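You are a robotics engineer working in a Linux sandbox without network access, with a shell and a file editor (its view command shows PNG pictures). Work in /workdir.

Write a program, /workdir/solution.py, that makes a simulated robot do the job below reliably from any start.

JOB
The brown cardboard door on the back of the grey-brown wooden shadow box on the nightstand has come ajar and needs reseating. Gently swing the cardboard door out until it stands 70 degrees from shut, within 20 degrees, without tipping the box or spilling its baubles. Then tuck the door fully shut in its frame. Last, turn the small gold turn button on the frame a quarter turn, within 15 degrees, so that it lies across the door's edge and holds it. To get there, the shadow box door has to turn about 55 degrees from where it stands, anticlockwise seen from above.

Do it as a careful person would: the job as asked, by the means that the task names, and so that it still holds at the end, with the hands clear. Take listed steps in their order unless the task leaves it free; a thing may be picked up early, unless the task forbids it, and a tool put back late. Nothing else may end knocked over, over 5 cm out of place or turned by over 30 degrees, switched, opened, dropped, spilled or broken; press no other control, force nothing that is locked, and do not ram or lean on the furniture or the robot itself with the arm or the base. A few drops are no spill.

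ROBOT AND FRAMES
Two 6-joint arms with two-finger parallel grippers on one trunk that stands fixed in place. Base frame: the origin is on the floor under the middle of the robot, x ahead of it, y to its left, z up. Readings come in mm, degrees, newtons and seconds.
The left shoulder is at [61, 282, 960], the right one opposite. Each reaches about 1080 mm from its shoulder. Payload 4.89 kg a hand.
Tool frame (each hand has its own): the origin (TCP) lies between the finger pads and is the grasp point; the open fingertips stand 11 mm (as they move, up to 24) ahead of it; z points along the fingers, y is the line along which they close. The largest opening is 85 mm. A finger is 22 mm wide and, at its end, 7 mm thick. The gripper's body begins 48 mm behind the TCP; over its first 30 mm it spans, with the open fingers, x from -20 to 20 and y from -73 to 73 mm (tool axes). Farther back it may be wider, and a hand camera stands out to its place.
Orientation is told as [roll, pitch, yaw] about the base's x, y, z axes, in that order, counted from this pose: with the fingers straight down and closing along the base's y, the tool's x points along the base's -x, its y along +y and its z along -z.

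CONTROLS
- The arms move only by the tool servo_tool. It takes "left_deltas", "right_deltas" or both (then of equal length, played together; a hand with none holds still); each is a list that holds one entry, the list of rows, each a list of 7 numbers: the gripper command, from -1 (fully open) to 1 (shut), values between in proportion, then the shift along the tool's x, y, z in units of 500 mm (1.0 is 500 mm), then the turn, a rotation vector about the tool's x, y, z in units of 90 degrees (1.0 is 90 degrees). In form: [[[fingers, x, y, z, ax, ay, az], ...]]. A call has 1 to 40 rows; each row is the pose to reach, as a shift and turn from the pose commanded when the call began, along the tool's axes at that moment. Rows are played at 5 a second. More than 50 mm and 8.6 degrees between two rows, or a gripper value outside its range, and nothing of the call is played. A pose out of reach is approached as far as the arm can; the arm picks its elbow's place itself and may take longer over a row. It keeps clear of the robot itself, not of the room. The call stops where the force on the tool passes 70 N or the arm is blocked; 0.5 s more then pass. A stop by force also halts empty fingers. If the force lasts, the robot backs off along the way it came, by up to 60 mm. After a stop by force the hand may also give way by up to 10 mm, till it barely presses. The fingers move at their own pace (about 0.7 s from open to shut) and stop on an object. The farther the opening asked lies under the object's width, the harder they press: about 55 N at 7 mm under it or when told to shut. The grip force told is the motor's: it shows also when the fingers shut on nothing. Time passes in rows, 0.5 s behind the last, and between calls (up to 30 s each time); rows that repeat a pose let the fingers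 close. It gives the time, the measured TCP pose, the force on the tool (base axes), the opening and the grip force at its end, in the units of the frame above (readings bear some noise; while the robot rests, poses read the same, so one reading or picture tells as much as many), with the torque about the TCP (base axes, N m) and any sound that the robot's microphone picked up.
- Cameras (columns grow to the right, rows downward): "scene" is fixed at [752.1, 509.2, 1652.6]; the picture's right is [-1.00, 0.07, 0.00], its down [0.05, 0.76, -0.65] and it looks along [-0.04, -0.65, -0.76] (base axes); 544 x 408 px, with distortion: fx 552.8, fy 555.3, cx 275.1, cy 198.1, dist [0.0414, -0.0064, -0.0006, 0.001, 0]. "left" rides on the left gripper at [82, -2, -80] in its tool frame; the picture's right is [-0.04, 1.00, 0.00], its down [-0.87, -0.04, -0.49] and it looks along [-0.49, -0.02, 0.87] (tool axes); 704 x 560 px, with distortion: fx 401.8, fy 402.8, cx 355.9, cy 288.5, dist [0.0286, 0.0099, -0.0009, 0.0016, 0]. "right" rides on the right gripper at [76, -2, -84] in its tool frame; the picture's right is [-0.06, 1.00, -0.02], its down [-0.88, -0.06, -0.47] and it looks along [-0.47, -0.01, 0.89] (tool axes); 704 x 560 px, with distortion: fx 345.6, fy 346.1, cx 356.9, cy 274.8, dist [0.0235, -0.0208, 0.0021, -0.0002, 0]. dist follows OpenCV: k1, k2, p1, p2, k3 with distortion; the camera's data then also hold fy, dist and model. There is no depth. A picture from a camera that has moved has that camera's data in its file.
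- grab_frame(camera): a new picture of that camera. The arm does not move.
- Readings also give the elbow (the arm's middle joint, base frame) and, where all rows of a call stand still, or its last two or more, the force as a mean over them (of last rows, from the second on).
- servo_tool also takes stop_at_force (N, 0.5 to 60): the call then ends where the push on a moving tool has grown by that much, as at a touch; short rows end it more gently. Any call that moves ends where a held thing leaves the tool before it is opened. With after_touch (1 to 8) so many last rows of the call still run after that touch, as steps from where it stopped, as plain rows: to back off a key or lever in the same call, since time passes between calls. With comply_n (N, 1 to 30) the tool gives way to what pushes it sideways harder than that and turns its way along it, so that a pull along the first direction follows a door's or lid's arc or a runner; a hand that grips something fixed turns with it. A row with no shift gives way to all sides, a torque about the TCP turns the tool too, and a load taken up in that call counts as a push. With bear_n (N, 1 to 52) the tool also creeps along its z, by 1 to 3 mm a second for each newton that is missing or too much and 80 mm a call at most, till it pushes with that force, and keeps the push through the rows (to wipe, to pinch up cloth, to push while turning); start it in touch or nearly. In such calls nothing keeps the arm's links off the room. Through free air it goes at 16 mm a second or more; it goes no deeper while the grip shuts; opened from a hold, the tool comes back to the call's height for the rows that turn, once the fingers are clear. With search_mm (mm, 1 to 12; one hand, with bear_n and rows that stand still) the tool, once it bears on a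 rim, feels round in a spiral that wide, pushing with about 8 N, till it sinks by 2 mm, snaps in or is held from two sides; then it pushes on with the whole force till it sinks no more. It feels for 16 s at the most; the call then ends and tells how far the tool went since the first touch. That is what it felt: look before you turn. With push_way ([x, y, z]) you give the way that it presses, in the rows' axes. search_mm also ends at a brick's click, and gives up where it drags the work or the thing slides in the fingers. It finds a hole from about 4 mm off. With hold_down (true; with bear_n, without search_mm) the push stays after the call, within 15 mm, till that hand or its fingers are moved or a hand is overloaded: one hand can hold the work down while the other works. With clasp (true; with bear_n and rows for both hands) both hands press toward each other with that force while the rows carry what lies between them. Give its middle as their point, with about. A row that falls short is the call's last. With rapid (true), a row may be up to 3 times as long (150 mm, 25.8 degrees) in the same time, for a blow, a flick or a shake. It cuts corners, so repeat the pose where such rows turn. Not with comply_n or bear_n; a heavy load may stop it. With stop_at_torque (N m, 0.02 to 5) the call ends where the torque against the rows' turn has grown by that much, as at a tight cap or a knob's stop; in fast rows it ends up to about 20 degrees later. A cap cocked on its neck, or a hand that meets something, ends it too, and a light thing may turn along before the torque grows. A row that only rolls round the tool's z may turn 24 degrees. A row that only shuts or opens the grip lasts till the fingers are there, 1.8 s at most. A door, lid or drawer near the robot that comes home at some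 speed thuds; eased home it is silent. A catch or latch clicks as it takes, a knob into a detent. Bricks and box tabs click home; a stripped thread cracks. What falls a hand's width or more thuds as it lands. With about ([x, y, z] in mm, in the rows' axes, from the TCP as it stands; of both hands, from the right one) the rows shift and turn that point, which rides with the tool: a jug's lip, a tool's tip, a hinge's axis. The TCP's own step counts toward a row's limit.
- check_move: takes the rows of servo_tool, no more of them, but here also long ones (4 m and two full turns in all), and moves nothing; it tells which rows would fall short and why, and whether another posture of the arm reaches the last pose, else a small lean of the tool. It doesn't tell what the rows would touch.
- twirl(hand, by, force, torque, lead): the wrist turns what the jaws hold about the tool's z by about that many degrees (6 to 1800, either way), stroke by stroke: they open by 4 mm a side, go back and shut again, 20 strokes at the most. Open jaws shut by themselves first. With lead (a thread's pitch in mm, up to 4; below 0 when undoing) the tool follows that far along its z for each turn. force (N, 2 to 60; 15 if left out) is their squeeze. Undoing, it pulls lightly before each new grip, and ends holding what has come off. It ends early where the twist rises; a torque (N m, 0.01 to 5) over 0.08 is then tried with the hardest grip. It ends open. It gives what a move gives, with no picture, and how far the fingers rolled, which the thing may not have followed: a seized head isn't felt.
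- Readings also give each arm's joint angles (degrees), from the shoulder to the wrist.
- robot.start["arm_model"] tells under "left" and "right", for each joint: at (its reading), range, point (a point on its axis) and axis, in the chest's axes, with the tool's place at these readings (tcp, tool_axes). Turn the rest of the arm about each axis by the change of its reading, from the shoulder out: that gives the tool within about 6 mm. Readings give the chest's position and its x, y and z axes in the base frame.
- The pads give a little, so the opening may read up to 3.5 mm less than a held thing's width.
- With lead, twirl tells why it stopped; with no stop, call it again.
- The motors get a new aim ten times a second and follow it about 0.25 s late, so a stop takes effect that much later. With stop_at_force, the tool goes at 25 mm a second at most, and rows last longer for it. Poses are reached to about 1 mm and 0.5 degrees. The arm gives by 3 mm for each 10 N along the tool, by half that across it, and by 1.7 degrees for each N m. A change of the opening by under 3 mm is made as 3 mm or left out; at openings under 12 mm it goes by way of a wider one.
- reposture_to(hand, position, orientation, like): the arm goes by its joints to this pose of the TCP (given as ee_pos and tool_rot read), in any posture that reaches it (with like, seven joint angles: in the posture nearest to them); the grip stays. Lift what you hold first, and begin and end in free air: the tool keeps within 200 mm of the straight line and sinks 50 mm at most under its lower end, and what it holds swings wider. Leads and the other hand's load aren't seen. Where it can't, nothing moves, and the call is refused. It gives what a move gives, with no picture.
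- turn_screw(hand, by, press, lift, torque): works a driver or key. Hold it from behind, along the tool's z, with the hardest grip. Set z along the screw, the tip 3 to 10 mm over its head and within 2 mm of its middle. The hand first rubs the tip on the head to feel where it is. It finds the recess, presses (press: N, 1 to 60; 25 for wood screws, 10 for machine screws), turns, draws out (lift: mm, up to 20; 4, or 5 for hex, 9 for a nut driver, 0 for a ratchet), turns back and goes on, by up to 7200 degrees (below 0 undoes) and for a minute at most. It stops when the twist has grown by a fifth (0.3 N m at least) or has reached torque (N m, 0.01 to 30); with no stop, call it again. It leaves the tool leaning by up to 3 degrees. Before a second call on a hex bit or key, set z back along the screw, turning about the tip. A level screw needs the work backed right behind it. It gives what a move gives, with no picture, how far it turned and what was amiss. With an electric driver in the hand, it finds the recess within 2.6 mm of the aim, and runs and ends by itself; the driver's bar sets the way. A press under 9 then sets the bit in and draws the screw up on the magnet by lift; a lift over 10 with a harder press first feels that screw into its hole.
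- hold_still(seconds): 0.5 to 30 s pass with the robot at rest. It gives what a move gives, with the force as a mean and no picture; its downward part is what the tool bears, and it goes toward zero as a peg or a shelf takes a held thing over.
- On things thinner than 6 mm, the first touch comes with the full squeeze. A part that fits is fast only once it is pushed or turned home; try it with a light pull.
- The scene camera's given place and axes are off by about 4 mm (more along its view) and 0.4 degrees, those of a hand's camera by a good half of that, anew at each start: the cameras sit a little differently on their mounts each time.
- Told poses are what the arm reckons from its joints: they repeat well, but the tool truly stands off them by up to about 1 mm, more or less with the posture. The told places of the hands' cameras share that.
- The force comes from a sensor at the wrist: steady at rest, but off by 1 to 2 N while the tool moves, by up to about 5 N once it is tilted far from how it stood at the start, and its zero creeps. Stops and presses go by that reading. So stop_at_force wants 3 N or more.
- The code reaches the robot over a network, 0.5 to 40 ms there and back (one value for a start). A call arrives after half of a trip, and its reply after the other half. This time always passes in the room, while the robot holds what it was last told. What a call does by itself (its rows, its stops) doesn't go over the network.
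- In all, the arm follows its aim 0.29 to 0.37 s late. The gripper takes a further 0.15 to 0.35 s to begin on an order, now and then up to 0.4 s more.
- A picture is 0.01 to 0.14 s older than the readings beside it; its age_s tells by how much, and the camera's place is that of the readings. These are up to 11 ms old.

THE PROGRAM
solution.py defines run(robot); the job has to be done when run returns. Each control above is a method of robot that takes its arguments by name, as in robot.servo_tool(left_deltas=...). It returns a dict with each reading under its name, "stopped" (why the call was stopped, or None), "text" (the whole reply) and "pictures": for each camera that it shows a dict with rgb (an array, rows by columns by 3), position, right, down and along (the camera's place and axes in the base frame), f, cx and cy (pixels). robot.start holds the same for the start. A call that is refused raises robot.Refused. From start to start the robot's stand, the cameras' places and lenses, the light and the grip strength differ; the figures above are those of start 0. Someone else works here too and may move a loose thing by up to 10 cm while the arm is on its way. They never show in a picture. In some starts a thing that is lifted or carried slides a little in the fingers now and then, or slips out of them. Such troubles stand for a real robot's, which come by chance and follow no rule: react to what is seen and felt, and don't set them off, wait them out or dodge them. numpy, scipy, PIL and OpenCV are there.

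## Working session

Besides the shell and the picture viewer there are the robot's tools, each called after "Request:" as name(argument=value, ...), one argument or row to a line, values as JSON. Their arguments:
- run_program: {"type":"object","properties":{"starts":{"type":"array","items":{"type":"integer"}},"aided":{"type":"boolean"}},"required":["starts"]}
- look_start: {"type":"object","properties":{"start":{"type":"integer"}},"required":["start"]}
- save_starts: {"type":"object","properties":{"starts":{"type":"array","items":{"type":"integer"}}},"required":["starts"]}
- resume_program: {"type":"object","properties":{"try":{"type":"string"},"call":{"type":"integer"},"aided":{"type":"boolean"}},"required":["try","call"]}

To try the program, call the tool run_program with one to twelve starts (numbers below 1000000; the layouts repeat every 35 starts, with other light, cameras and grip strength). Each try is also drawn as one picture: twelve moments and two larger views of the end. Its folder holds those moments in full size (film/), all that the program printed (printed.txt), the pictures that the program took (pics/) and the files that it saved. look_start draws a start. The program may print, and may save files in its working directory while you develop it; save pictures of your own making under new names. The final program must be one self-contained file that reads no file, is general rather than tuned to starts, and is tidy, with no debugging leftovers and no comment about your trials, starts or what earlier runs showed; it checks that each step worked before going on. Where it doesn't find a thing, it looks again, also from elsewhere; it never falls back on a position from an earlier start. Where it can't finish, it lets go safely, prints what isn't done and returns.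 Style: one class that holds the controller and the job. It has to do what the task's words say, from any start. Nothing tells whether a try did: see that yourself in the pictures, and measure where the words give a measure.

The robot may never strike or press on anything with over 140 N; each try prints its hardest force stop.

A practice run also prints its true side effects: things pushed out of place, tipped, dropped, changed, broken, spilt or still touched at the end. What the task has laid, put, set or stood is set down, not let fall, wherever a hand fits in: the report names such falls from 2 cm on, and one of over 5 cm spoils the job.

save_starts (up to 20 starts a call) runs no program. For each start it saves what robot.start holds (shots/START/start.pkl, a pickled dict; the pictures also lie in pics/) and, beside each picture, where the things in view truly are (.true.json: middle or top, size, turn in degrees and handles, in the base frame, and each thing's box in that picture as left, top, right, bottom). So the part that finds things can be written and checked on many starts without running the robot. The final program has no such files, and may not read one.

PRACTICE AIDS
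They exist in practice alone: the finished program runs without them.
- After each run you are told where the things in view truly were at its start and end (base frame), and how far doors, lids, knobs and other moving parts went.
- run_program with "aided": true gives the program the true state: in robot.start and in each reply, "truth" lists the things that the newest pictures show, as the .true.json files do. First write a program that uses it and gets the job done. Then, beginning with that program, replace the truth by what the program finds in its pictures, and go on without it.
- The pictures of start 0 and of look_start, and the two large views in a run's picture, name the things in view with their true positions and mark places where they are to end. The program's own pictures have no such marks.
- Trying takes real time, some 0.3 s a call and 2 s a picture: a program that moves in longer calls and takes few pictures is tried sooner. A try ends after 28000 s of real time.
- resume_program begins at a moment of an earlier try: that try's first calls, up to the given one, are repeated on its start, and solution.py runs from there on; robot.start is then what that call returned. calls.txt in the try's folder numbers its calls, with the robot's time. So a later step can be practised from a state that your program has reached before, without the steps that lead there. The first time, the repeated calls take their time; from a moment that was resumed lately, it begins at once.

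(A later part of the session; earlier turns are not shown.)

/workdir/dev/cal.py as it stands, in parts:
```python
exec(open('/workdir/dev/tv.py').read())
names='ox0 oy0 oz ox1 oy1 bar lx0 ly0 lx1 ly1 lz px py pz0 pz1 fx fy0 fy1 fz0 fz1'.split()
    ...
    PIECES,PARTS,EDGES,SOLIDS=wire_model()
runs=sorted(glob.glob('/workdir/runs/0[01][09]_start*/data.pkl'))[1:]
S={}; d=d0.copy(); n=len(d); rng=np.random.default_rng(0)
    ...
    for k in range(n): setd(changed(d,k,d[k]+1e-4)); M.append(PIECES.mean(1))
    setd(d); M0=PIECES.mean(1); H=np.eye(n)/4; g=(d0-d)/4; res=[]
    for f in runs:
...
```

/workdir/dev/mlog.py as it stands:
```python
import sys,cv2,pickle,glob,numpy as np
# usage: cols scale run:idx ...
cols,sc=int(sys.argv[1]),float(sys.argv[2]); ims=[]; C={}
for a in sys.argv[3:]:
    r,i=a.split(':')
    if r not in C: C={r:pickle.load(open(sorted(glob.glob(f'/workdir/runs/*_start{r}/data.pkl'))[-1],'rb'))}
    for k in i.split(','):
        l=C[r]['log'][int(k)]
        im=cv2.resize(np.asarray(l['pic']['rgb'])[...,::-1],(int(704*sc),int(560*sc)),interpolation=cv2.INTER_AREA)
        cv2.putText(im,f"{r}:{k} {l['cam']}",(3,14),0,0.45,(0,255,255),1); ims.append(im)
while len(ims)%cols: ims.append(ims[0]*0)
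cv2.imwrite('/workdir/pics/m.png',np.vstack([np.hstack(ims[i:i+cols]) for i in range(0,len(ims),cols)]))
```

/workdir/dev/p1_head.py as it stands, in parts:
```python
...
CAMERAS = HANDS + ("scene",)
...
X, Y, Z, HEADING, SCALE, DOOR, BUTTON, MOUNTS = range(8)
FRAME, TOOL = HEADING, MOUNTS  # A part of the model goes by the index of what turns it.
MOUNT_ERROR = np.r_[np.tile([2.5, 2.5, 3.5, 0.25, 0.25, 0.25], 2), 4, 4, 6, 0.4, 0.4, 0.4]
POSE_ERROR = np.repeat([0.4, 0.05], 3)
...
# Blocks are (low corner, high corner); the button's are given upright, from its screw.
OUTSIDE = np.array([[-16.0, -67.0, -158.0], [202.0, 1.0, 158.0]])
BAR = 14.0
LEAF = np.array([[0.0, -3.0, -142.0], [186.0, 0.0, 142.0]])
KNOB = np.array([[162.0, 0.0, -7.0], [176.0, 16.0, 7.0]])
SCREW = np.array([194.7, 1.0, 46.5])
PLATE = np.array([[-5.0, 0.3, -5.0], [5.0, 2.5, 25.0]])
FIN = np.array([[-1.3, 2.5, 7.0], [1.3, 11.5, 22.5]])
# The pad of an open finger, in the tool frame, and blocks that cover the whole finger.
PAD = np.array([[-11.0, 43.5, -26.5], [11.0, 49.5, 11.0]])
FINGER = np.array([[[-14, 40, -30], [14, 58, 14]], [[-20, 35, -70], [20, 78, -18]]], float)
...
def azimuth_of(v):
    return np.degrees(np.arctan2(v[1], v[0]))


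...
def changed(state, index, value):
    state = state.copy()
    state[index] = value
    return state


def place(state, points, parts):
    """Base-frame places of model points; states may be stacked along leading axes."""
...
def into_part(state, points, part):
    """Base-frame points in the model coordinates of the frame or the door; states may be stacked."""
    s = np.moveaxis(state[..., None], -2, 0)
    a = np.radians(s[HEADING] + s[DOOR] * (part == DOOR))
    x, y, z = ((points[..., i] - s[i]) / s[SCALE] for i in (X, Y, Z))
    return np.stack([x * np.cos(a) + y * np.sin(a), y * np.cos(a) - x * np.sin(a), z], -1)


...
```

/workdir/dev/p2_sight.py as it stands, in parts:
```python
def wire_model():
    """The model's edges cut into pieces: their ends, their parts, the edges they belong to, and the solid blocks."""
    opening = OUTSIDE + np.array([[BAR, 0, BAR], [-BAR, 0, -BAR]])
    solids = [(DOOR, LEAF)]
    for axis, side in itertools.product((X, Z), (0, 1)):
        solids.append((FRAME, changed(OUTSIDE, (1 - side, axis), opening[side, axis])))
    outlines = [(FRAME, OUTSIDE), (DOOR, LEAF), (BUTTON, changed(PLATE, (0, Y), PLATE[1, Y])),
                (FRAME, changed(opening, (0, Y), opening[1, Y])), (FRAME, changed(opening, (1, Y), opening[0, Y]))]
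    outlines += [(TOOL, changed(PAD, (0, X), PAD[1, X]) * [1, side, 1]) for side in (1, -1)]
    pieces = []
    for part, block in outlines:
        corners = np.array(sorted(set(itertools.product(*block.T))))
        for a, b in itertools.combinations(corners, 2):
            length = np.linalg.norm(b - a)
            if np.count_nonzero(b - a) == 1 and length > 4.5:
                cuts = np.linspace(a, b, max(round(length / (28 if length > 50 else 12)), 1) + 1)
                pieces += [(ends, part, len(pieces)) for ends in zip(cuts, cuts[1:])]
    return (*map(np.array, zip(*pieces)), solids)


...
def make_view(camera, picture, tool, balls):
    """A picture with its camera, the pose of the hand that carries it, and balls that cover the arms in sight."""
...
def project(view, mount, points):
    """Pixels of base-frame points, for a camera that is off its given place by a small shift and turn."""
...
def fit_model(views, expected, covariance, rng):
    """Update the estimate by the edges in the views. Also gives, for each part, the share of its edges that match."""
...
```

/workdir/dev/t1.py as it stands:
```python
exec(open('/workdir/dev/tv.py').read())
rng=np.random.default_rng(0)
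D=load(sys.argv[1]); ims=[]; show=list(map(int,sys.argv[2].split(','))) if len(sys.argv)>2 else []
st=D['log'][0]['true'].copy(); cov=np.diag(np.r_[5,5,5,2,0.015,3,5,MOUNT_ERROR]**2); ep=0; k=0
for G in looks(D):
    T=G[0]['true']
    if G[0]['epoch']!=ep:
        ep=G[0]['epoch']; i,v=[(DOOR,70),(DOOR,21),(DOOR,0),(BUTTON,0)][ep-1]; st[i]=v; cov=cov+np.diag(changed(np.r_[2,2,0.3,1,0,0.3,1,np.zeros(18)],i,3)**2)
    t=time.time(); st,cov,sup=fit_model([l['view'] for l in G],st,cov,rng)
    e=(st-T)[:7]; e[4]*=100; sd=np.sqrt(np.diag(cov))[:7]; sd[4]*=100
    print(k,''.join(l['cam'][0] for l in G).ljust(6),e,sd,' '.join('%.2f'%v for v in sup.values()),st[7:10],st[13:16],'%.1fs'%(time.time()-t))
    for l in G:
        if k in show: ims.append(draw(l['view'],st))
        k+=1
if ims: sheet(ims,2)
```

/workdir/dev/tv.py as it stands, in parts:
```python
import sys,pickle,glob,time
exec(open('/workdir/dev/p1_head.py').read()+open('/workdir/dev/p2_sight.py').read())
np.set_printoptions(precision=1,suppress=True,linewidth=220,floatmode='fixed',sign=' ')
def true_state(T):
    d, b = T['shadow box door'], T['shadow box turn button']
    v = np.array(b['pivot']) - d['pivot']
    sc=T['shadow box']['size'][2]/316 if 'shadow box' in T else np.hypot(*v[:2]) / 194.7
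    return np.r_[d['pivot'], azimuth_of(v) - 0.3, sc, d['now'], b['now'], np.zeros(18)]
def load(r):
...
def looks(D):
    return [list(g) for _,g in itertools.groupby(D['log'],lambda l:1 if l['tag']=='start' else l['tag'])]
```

```bash
cd /workdir; sed -i 's|max(round(length / (28 if length > 50 else 12)), 1) + 1|int(length / (30 if length > 50 else 13)) + 2|' dev/p2_sight.py; sed -i 's/SCREW = np.array(\[194.7, 1.0, 46.5\])/SCREW = np.array([194.6, 1.0, 46.4])/' dev/p1_head.py; time python3 dev/cal.py 10
```

```text
0 0.670 ox0 -16.36 oy0 -66.62 oz 158.00 ox1 201.62 oy1 0.49 bar 14.09 lx0 -0.26 ly0 -3.88 lx1 185.98 ly1 -0.08 lz 142.35 px 5.13 py 2.50 pz0 -5.72 pz1 24.92 fx 6.89 fy0 46.26 fy1 52.32 fz0 -23.20 fz1 13.22
1 0.617 ox0 -16.40 oy0 -66.52 oz 157.95 ox1 201.57 oy1 0.43 bar 14.07 lx0 -0.26 ly0 -4.04 lx1 185.95 ly1 -0.12 lz 142.33 px 5.17 py 2.59 pz0 -6.00 pz1 24.88 fx 7.87 fy0 45.70 fy1 51.52 fz0 -23.93 fz1 11.95
2 0.630 ox0 -16.42 oy0 -66.49 oz 157.92 ox1 201.54 oy1 0.39 bar 14.08 lx0 -0.30 ly0 -4.09 lx1 185.89 ly1 -0.17 lz 142.32 px 5.20 py 2.59 pz0 -6.11 pz1 24.81 fx 7.53 fy0 46.06 fy1 51.76 fz0 -23.63 fz1 12.42
3 0.639 ox0 -16.45 oy0 -66.48 oz 157.92 ox1 201.53 oy1 0.37 bar 14.08 lx0 -0.33 ly0 -4.12 lx1 185.86 ly1 -0.18 lz 142.30 px 5.20 py 2.55 pz0 -6.15 pz1 24.76 fx 7.10 fy0 46.52 fy1 52.11 fz0 -23.27 fz1 13.03
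4 0.646 ox0 -16.46 oy0 -66.46 oz 157.93 ox1 201.54 oy1 0.36 bar 14.08 lx0 -0.35 ly0 -4.14 lx1 185.86 ly1 -0.18 lz 142.29 px 5.19 py 2.51 pz0 -6.19 pz1 24.74 fx 7.12 fy0 46.57 fy1 52.09 fz0 -23.28 fz1 13.00
5 0.649 ox0 -16.46 oy0 -66.45 oz 157.93 ox1 201.55 oy1 0.36 bar 14.08 lx0 -0.36 ly0 -4.14 lx1 185.85 ly1 -0.18 lz 142.28 px 5.19 py 2.49 pz0 -6.23 pz1 24.70 fx 7.03 fy0 46.63 fy1 52.14 fz0 -23.22 fz1 13.10
6 0.651 ox0 -16.46 oy0 -66.43 oz 157.92 ox1 201.56 oy1 0.37 bar 14.08 lx0 -0.36 ly0 -4.14 lx1 185.85 ly1 -0.18 lz 142.26 px 5.19 py 2.47 pz0 -6.24 pz1 24.66 fx 7.04 fy0 46.61 fy1 52.12 fz0 -23.22 fz1 13.09
7 0.652 ox0 -16.46 oy0 -66.42 oz 157.92 ox1 201.55 oy1 0.37 bar 14.08 lx0 -0.36 ly0 -4.14 lx1 185.84 ly1 -0.18 lz 142.26 px 5.19 py 2.46 pz0 -6.24 pz1 24.64 fx 7.04 fy0 46.61 fy1 52.12 fz0 -23.23 fz1 13.08
8 0.652 ox0 -16.46 oy0 -66.42 oz 157.92 ox1 201.55 oy1 0.36 bar 14.08 lx0 -0.36 ly0 -4.15 lx1 185.84 ly1 -0.18 lz 142.25 px 5.19 py 2.45 pz0 -6.24 pz1 24.64 fx 7.06 fy0 46.59 fy1 52.10 fz0 -23.24 fz1 13.06
9 0.652 ox0 -16.46 oy0 -66.41 oz 157.92 ox1 201.55 oy1 0.36 bar 14.08 lx0 -0.37 ly0 -4.15 lx1 185.84 ly1 -0.18 lz 142.25 px 5.19 py 2.44 pz0 -6.25 pz1 24.63 fx 7.04 fy0 46.61 fy1 52.12 fz0 -23.22 fz1 13.09
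[-16.46, -66.41, 157.92, 201.55, 0.36, 14.08, -0.37, -4.15, 185.84, -0.18, 142.25, 5.19, 2.44, -6.25, 24.63, 7.04, 46.61, 52.12, -23.22, 13.09]
[ 1.69  0.24  1.11  0.07 -0.05  0.01 -0.07 -0.66  1.25  0.03 -0.06  0.03  0.11  1.19  1.75  0.05  0.08  0.08]
[ 1.43  1.25  2.93  0.14  0.13  0.10  1.11  1.65  2.81  0.17  0.20  0.16  3.29  2.07  4.36  0.23  0.23  0.21]
3 [ -16  -66 -158] [-16 -66 158] 177 sure 0.74 off 0.13 sd 0.39
3 [-16 -66 158] [-16   0 158] 224 sure 0.67 off 0.20 sd 0.46
3 [-16 -66 158] [202 -66 158] 469 sure 0.55 off -0.08 sd 0.44
3 [ -16    0 -158] [-16   0 158] 968 sure 0.68 off -0.02 sd 0.41
3 [ -16    0 -158] [ 202    0 -158] 340 sure 0.80 off -0.04 sd 0.42
3 [-16   0 158] [ 202    0  158] 862 sure 0.61 off 0.13 sd 0.43
3 [ 202  -66 -158] [202 -66 158] 641 sure 0.64 off 0.12 sd 0.41
3 [ 202  -66 -158] [ 202    0 -158] 89 sure 0.86 off -0.02 sd 0.32
3 [202 -66 158] [ 202    0  158] 228 sure 0.60 off 0.08 sd 0.51
3 [ 202    0 -158] [ 202    0  158] 1589 sure 0.70 off -0.05 sd 0.40
5 [   0   -4 -142] [  0  -4 142] 181 sure 0.61 off -0.10 sd 0.51
5 [  0  -4 142] [186  -4 142] 737 sure 0.67 off -0.06 sd 0.39
5 [   0    0 -142] [   0    0  142] 985 sure 0.79 off -0.01 sd 0.38
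5 [   0    0 -142] [ 186    0 -142] 610 sure 0.72 off -0.12 sd 0.53
5 [   0    0  142] [ 186    0  142] 892 sure 0.69 off 0.06 sd 0.38
5 [ 186   -4 -142] [186  -4 142] 1089 sure 0.77 off -0.03 sd 0.37
5 [ 186    0 -142] [ 186    0  142] 1656 sure 0.71 off 0.02 sd 0.43
6 [-5  2 -6] [-5  2 25] 446 sure 0.60 off 0.04 sd 0.48
6 [-5  2 -6] [ 5  2 -6] 156 sure 0.66 off -0.03 sd 0.40
6 [-5  2 25] [  5   2  25] 147 sure 0.65 off 0.04 sd 0.44
6 [ 5  2 -6] [  5   2  25] 476 sure 0.65 off -0.07 sd 0.47
3 [  -2    0 -144] [ -2   0 144] 969 sure 0.74 off 0.17 sd 0.44
3 [  -2    0 -144] [ 187    0 -144] 290 sure 0.48 off 0.21 sd 0.60
3 [ -2   0 144] [ 187    0  144] 786 sure 0.70 off 0.02 sd 0.39
3 [ 187    0 -144] [ 187    0  144] 1330 sure 0.75 off 0.01 sd 0.38
3 [  -2  -66 -144] [ -2 -66 144] 188 sure 0.69 off 0.04 sd 0.48
3 [ -2 -66 144] [187 -66 144] 122 sure 0.68 off 0.09 sd 0.43
3 [ 187  -66 -144] [187 -66 144] 174 sure 0.62 off -0.15 sd 0.48
7 [  7  47 -23] [  7  47  13] 966 sure 0.93 off -0.01 sd 0.16
7 [  7  47 -23] [  7  52 -23] 322 sure 0.75 off 0.02 sd 0.20
7 [  7  47  13] [  7  52  13] 322 sure 0.75 off 0.01 sd 0.22
7 [  7  52 -23] [  7  52  13] 966 sure 0.82 off -0.00 sd 0.17
7 [  7 -52 -23] [  7 -52  13] 966 sure 0.77 off 0.00 sd 0.18
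7 [  7 -52 -23] [  7 -47 -23] 322 sure 0.78 off -0.02 sd 0.18
7 [  7 -52  13] [  7 -47  13] 322 sure 0.77 off -0.01 sd 0.23
7 [  7 -47 -23] [  7 -47  13] 966 sure 0.92 off 0.00 sd 0.16
real	0m52.002s
user	1m40.473s
sys	0m1.243s
```

```bash
cd /workdir; sed -i 's|H=np.eye(n)/4; g=(d0-d)/4;|H=np.eye(n)/4; H[15,15]=1e7; g=(d0-d)/4;|' dev/cal.py; python3 dev/cal.py 4 "[-16.46, -66.41, 157.92, 201.55, 0.36, 14.08, -0.37, -4.15, 185.84, -0.18, 142.25, 5.19, 2.44, -6.25, 24.63, 11,44,49.3,-26.4,7.8]" | grep -v "^[356] \[" | tail -12
```

```text
3 0.658 ox0 -16.46 oy0 -66.41 oz 157.90 ox1 201.50 oy1 0.35 bar 14.07 lx0 -0.37 ly0 -4.14 lx1 185.79 ly1 -0.20 lz 142.31 px 5.25 py 2.42 pz0 -6.23 pz1 24.59 fx 11.00 fy0 44.02 fy1 49.22 fz0 -26.45 fz1 7.82
[-16.46, -66.41, 157.9, 201.5, 0.35, 14.07, -0.37, -4.14, 185.79, -0.2, 142.31, 5.25, 2.42, -6.23, 24.59, 11.0, 44.02, 49.22, -26.45, 7.82]
[ 1.73  0.20  1.27  0.07 -0.05  0.02 -0.08 -0.48  1.16  0.02 -0.06  0.04 -0.00  0.69  1.68  0.08  0.07  0.09]
[ 1.42  1.21  2.90  0.13  0.13  0.10  0.98  1.69  2.56  0.16  0.19  0.15  3.38  2.43  4.45  0.21  0.21  0.21]
7 [ 11  44 -26] [ 11  44   8] 966 sure 0.93 off -0.01 sd 0.16
7 [ 11  44 -26] [ 11  49 -26] 322 sure 0.79 off 0.02 sd 0.19
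7 [ 11  44   8] [ 11  49   8] 322 sure 0.79 off 0.01 sd 0.21
7 [ 11  49 -26] [ 11  49   8] 966 sure 0.83 off -0.00 sd 0.16
7 [ 11 -49 -26] [ 11 -49   8] 966 sure 0.79 off 0.00 sd 0.17
7 [ 11 -49 -26] [ 11 -44 -26] 322 sure 0.80 off -0.02 sd 0.18
7 [ 11 -49   8] [ 11 -44   8] 322 sure 0.81 off -0.00 sd 0.23
7 [ 11 -44 -26] [ 11 -44   8] 966 sure 0.93 off 0.00 sd 0.16
```

```bash
cd /workdir; python3 - <<'E'
s=open('/workdir/dev/p1_head.py').read()
s=s.replace("[[-16.0, -67.0, -158.0], [202.0, 1.0, 158.0]]","[[-16.5, -66.4, -157.9], [201.5, 0.4, 157.9]]").replace("BAR = 14.0","BAR = 14.1")
s=s.replace("[[0.0, -3.0, -142.0], [186.0, 0.0, 142.0]]","[[-0.4, -4.1, -142.3], [185.8, -0.2, 142.3]]")
s=s.replace("[[-5.0, 0.3, -5.0], [5.0, 2.5, 25.0]]","[[-5.2, 0.3, -6.2], [5.2, 2.4, 24.6]]").replace("[[-11.0, 43.5, -26.5], [11.0, 49.5, 11.0]]","[[-11.0, 44.0, -26.4], [11.0, 49.2, 7.8]]")
s=s.replace("np.r_[np.tile([2.5, 2.5, 3.5, 0.25, 0.25, 0.25], 2), 4, 4, 6, 0.4, 0.4, 0.4]","np.r_[np.tile([2, 2, 3, 0.2, 0.2, 0.2], 2), 3.5, 3.5, 5.5, 0.3, 0.3, 0.3]")
open('/workdir/dev/p1_head.py','w').write(s)
E
cat > dev/t2.py <<'E'
exec(open('/workdir/dev/tv.py').read())
rng=np.random.default_rng(1)
for f in sorted(glob.glob('/workdir/runs/0[01][09]_start*/data.pkl'))[1:]:
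    D=load(f[:-9]); sd0=np.r_[4,4,4,2,0.012,3,5]
    st=D['log'][0]['true'].copy(); st[:6]+=rng.normal(0,sd0[:6]); cov=np.diag(np.r_[sd0,MOUNT_ERROR]**2); ep=0; out=[]; S=[]
    for G in looks(D):
        T=G[0]['true']
        if G[0]['epoch']!=ep:
            ep=G[0]['epoch']; i,v=[(DOOR,70),(DOOR,21),(DOOR,0),(BUTTON,0)][ep-1]; st[i]=v; cov=cov+np.diag(changed(np.r_[2,2,0.3,1,0,0.3,1,np.zeros(18)],i,3)**2)
        st,cov,sup=fit_model([l['view'] for l in G],st,cov,rng); S.append(list(sup.values()))
        e=into_part(T,place(st,SCREW,FRAME),FRAME)[0]-SCREW; tag=G[-1]['tag']
        if tag in (1,8,12): out.append(str(e))
        if tag in (10,12,15): out.append('d%5.2f'%st[DOOR])
        if tag in (12,13): out.append('b%4.1f'%(st-T)[BUTTON])
    print(f[-11:-9],' '.join(out),np.min(S,0)*10)
E
python3 dev/t2.py
```

```text
73 [ 2.6  1.8  1.2] [ 1.4  2.9 -0.2] d-1.19 [-3.3 -1.7  0.3] d-0.56 b 0.2 b 0.8 d-0.26 [ 2.0  0.5  0.0  4.8]
70 [-0.5 -1.4 -0.7] [ 0.7 -0.2  0.3] d 0.80 [ 0.1  0.2  0.4] d 0.67 b 0.4 b-1.2 d 0.25 [ 6.0  5.1  0.0  5.1]
71 [-1.2  1.1  0.9] [ 0.7  0.0 -1.1] d-0.36 [ 0.7 -1.1 -0.1] d-0.15 b-0.6 b-0.0 d 0.05 [ 4.7  4.9  0.0  4.2]
72 [-2.5 -0.5  0.7] [-0.6 -0.3 -0.4] d 0.87 [-0.4  0.2 -0.5] d 0.80 b 0.2 b 0.0 d 0.09 [ 5.8  4.5  0.0  7.1]
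76 [ 0.6  0.7  0.4] [ 0.1  0.7  0.6] d-0.09 [-0.2  0.4  0.5] d-0.06 b 0.2 b-1.0 d-0.03 [ 5.6  4.8  0.0  8.2]
81 [ 0.9 -1.1 -0.1] [ 0.5 -0.8 -0.3] d-0.32 [ 0.2 -0.5 -0.3] d-0.08 b 0.3 b-1.0 d-0.05 [ 5.8  4.9  0.0  8.0]
83 [ 1.6  0.6 -1.8] [ 0.2 -0.5 -0.8] d-0.19 [ 6.3  5.9  0.0  7.9]
87 [ 0.6  0.2  1.6] [-0.4  0.7  0.8] d-0.06 [-0.1  0.4  0.6] d-0.03 b 0.3 b 0.5 d-0.12 [ 5.7  4.0  0.0  8.3]
89 [ 0.6 -0.8  0.8] [ 0.5 -0.5  0.5] d 0.85 [ 0.6 -0.4  0.5] d 1.05 b 0.4 b-2.2 d 1.02 [ 6.0  4.0  0.0  7.5]
90 [ 0.9  1.1  0.7] [ 1.6  2.1  0.5] d-0.37 [-0.2 -0.9  0.8] d-0.26 b 0.5 b-0.2 d-0.13 [ 4.2  1.5  0.0  7.0]
92 [-0.9  0.4  0.9] [-0.8 -0.2  0.5] d 0.01 [-0.4  0.3  0.3] d 0.02 b 0.1 b-0.9 d-0.05 [ 6.2  6.0  0.0  8.1]
93 [-0.2  0.7  0.3] [-0.1  0.1  0.5] d-0.07 [ 5.7  7.0  0.0  7.6]
97 [-0.4 -0.8 -0.9] [-1.7  0.2 -0.7] d-0.17 [ 0.8 -1.0 -0.8] d-0.02 b 0.1 b-3.4 d 0.34 [ 1.1  3.8  0.0  4.7]
```

```bash
cd /workdir; python3 dev/t1.py 97 | cut -c1-160;  python3 dev/t1.py 73 14,15,17,18 | cut -c1-160
```

```text
0 lrslrs [ 1.2 -0.4 -0.9  0.1  0.1  0.0 -0.2] [ 0.5  0.5  0.7  0.1  0.2  0.1  1.9] 0.67 0.71 0.41 0.89 [ 1.8 -0.4 -1.8] [ 0.8 -1.6  0.6] 0.5s
6 lr     [ 1.1 -0.6 -0.8  0.1  0.1  0.0 -1.5] [ 0.3  0.4  0.5  0.1  0.1  0.1  1.2] 0.64 0.82 0.48 0.83 [ 1.8 -0.5 -1.9] [ 0.7 -1.5  0.6] 0.1s
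8 lr     [ 1.4 -0.1 -0.6  0.4  0.1 -0.1  0.0] [ 0.5  0.5  0.5  0.2  0.1  0.2  1.0] 0.67 0.73 0.68 0.86 [ 1.7 -0.5 -1.9] [ 0.7 -1.5  0.6] 0.1s
10 lr     [ 1.4 -0.1 -0.5  0.4  0.1 -0.1  0.5] [ 0.4  0.4  0.5  0.1  0.1  0.1  0.8] 0.67 0.73 0.69 0.86 [ 1.7 -0.5 -1.9] [ 0.7 -1.5  0.6] 0.1s
12 lr     [ 1.1 -0.3 -0.5  0.3  0.1  0.0  0.4] [ 0.5  0.5  0.5  0.1  0.1  0.1  0.8] 0.65 0.82 0.58 0.83 [ 1.6 -0.5 -2.0] [ 0.7 -1.5  0.6] 0.1s
14 l      [ 1.0 -0.5 -0.4  0.2  0.1  0.0  0.4] [ 0.4  0.4  0.4  0.1  0.1  0.1  0.7] 0.79 0.78 0.62 0.75 [ 1.8 -0.5 -2.0] [ 0.7 -1.5  0.6] 0.0s
15 l      [ 0.9 -0.3 -0.3  0.2  0.1  0.0  0.4] [ 0.3  0.3  0.3  0.1  0.1  0.1  0.7] 0.79 0.82 0.00 0.88 [ 1.8 -0.5 -2.1] [ 0.7 -1.5  0.6] 0.0s
16 lr     [ 0.9 -0.3 -0.2  0.2  0.1  0.0  0.4] [ 0.3  0.3  0.3  0.1  0.1  0.1  0.7] 0.61 0.78 0.00 0.86 [ 1.8 -0.4 -2.1] [ 0.7 -1.5  0.6] 0.1s
18 l      [ 0.9 -0.3 -0.1  0.1  0.1  0.3  0.4] [ 0.6  0.6  0.4  0.2  0.1  0.3  0.8] 0.86 0.75 0.74 0.86 [ 1.8 -0.4 -2.2] [ 0.7 -1.5  0.6] 0.0s
19 l      [ 0.9 -0.2 -0.0  0.2  0.1  0.0  0.3] [ 0.5  0.4  0.3  0.1  0.1  0.2  0.8] 0.83 0.80 0.52 0.89 [ 1.8 -0.4 -2.2] [ 0.7 -1.5  0.6] 0.0s
20 lr     [ 1.0 -0.3 -0.1  0.2  0.1  0.1  0.4] [ 0.4  0.3  0.3  0.1  0.1  0.1  0.6] 0.65 0.59 0.72 0.85 [ 1.8 -0.4 -2.2] [ 0.7 -1.5  0.6] 0.1s
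22 lr     [ 1.0 -0.3 -0.1  0.2  0.1  0.2  0.1] [ 0.3  0.3  0.3  0.1  0.1  0.1  0.5] 0.66 0.61 0.79 0.86 [ 1.8 -0.4 -2.3] [ 0.7 -1.5  0.6] 0.1s
24 lr     [ 0.5 -1.0 -0.2  0.3  0.1  0.3 -0.5] [ 0.6  0.5  0.3  0.2  0.1  0.2  0.8] 0.64 0.62 0.68 0.84 [ 1.8 -0.4 -2.2] [ 0.8 -1.5  0.6] 0.1s
26 l      [ 0.4 -1.0 -0.2  0.2  0.1  0.3 -0.3] [ 0.4  0.4  0.3  0.1  0.1  0.1  0.6] 0.84 0.77 0.76 0.87 [ 1.8 -0.4 -2.2] [ 0.8 -1.5  0.6] 0.1s
27 l      [ 0.4 -0.8 -0.2  0.2  0.1  0.2 -0.2] [ 0.4  0.3  0.3  0.1  0.1  0.1  0.6] 0.78 0.75 0.56 0.91 [ 1.8 -0.4 -2.2] [ 0.8 -1.5  0.6] 0.0s
0 lrslrs [-0.8 -1.1 -1.4 -0.0  0.1 -0.3 -3.5] [ 0.7  0.6  0.8  0.1  0.2  0.1  1.9] 0.67 0.61 0.56 0.80 [ 3.8 -0.0  1.2] [-1.1  2.2  1.2] 0.3s
6 lr     [-0.7 -0.7 -1.0  0.0  0.0 -0.1 -4.2] [ 0.6  0.5  0.6  0.1  0.1  0.1  1.4] 0.63 0.72 0.40 0.77 [ 3.8  0.0  1.7] [-1.2  2.2  1.2] 0.1s
8 lr     [ 0.5 -0.2 -1.0 -0.0  0.1 -0.0 -2.8] [ 0.6  0.7  0.5  0.2  0.1  0.2  1.3] 0.64 0.64 0.51 0.83 [ 3.8  0.1  1.8] [-1.1  2.2  1.2] 0.1s
10 lr     [ 0.6  0.1 -0.9 -0.0  0.1 -0.0 -2.2] [ 0.5  0.6  0.5  0.2  0.1  0.2  1.2] 0.64 0.66 0.50 0.84 [ 3.8  0.2  2.0] [-1.0  2.1  1.2] 0.1s
12 lr     [ 0.4 -0.4 -0.9 -0.1  0.1  0.1 -0.9] [ 0.6  0.6  0.5  0.1  0.1  0.1  0.9] 0.62 0.66 0.74 0.79 [ 3.8  0.1  2.0] [-1.0  2.1  1.2] 0.1s
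14 r      [ 0.5 -0.3 -0.5 -0.1  0.0  0.1 -1.0] [ 0.5  0.5  0.4  0.1  0.1  0.1  0.8] 0.72 0.68 0.66 0.91 [ 3.8  0.1  2.0] [-1.1  2.1  1.2] 0.1s
15 r      [ 0.5 -0.1 -0.4 -0.0  0.0  0.1 -1.0] [ 0.4  0.4  0.3  0.1  0.1  0.1  0.8] 0.76 0.76 0.00 0.89 [ 3.7  0.1  2.0] [-1.1  2.1  1.2] 0.0s
16 lr     [ 0.4 -0.1 -0.3  0.0 -0.0  0.1 -0.9] [ 0.3  0.3  0.3  0.1  0.1  0.1  0.7] 0.65 0.49 0.73 0.86 [ 3.7  0.2  2.1] [-1.2  2.1  1.2] 0.1s
18 r      [ 0.8  0.3 -0.2 -0.1 -0.0 -0.1 -0.4] [ 0.6  0.7  0.3  0.2  0.1  0.3  1.0] 0.74 0.77 0.62 0.89 [ 3.7  0.2  2.0] [-1.2  2.1  1.2] 0.1s
19 r      [ 0.5  0.5 -0.1 -0.1 -0.0 -0.2 -0.7] [ 0.4  0.5  0.3  0.1  0.1  0.2  0.9] 0.81 0.78 0.55 0.88 [ 3.7  0.2  2.1] [-1.1  2.1  1.1] 0.0s
20 lr     [ 0.2  0.2 -0.1 -0.1 -0.1 -0.1  0.2] [ 0.3  0.4  0.3  0.1  0.1  0.2  0.7] 0.69 0.70 0.80 0.85 [ 3.7  0.2  2.1] [-1.1  2.1  1.1] 0.1s
22 lr     [ 0.0  0.2 -0.1 -0.1 -0.1 -0.1  0.4] [ 0.3  0.3  0.2  0.1  0.1  0.1  0.5] 0.67 0.71 0.80 0.89 [ 3.7  0.2  2.1] [-1.1  2.1  1.1] 0.1s
24 lr     [-0.7 -0.1 -0.2 -0.2 -0.1 -0.0 -0.7] [ 0.4  0.6  0.3  0.1  0.1  0.2  0.8] 0.67 0.68 0.69 0.86 [ 3.8  0.2  2.1] [-1.1  2.1  1.1] 0.1s
26 r      [-0.5 -0.2 -0.1 -0.2 -0.1 -0.0 -0.6] [ 0.4  0.4  0.3  0.1  0.1  0.2  0.7] 0.73 0.68 0.57 0.90 [ 3.7  0.2  2.1] [-1.2  2.1  1.1] 0.1s
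27 r      [-0.3 -0.2 -0.1 -0.2 -0.1 -0.0 -0.5] [ 0.3  0.4  0.2  0.1  0.1  0.1  0.6] 0.81 0.70 0.59 0.86 [ 3.7  0.2  2.1] [-1.2  2.1  1.1] 0.0s
```

```bash
cd /workdir; cat > dev/t0.py <<'E'
exec(open('/workdir/dev/tv.py').read())
import json
R=[]
for i in range(35):
    s=pickle.load(open(f'/workdir/shots/{i}/start.pkl','rb')); T={}
    for c in CAMERAS: T.update({t['name']:t for t in json.load(open(f'/workdir/shots/{i}/pics/000_{c}.true.json'))['things']})
    st=true_state(T); p=s['pictures']['scene']; mid=place(st,OUTSIDE.mean(0),FRAME)[0]
    t=p['position']+p['along']*(860-p['position'][2])/p['along'][2]
    v=make_view('scene',p,None,None)
    R.append(np.r_[mid-t,project(v,np.zeros(6),mid),np.linalg.norm(mid-p['position']),t[:2],(st[3]+90-azimuth_of(-mid)+180)%360-180])
R=np.array(R); print(R.min(0));print(R.mean(0));print(R.max(0))
E
python3 dev/t0.py; python3 dev/mlog.py 6 0.37 71:3,4,5 72:3,4,5 76:3,4,5 81:3,4,5 83:3,4,5 87:3,4,5 89:3,4,5 90:3,4,5 93:3,4,5 97:3,4,5
```

```text
[-149.6 -226.9  -73.0   86.4  177.0  743.0  449.6 -448.7  -51.9]
[160.2 105.2  -1.4 185.9 270.3 904.6 616.4 -90.2   0.2]
[  432.2   306.1    69.0   424.8   386.8  1336.8   877.1   287.3    42.8]
```

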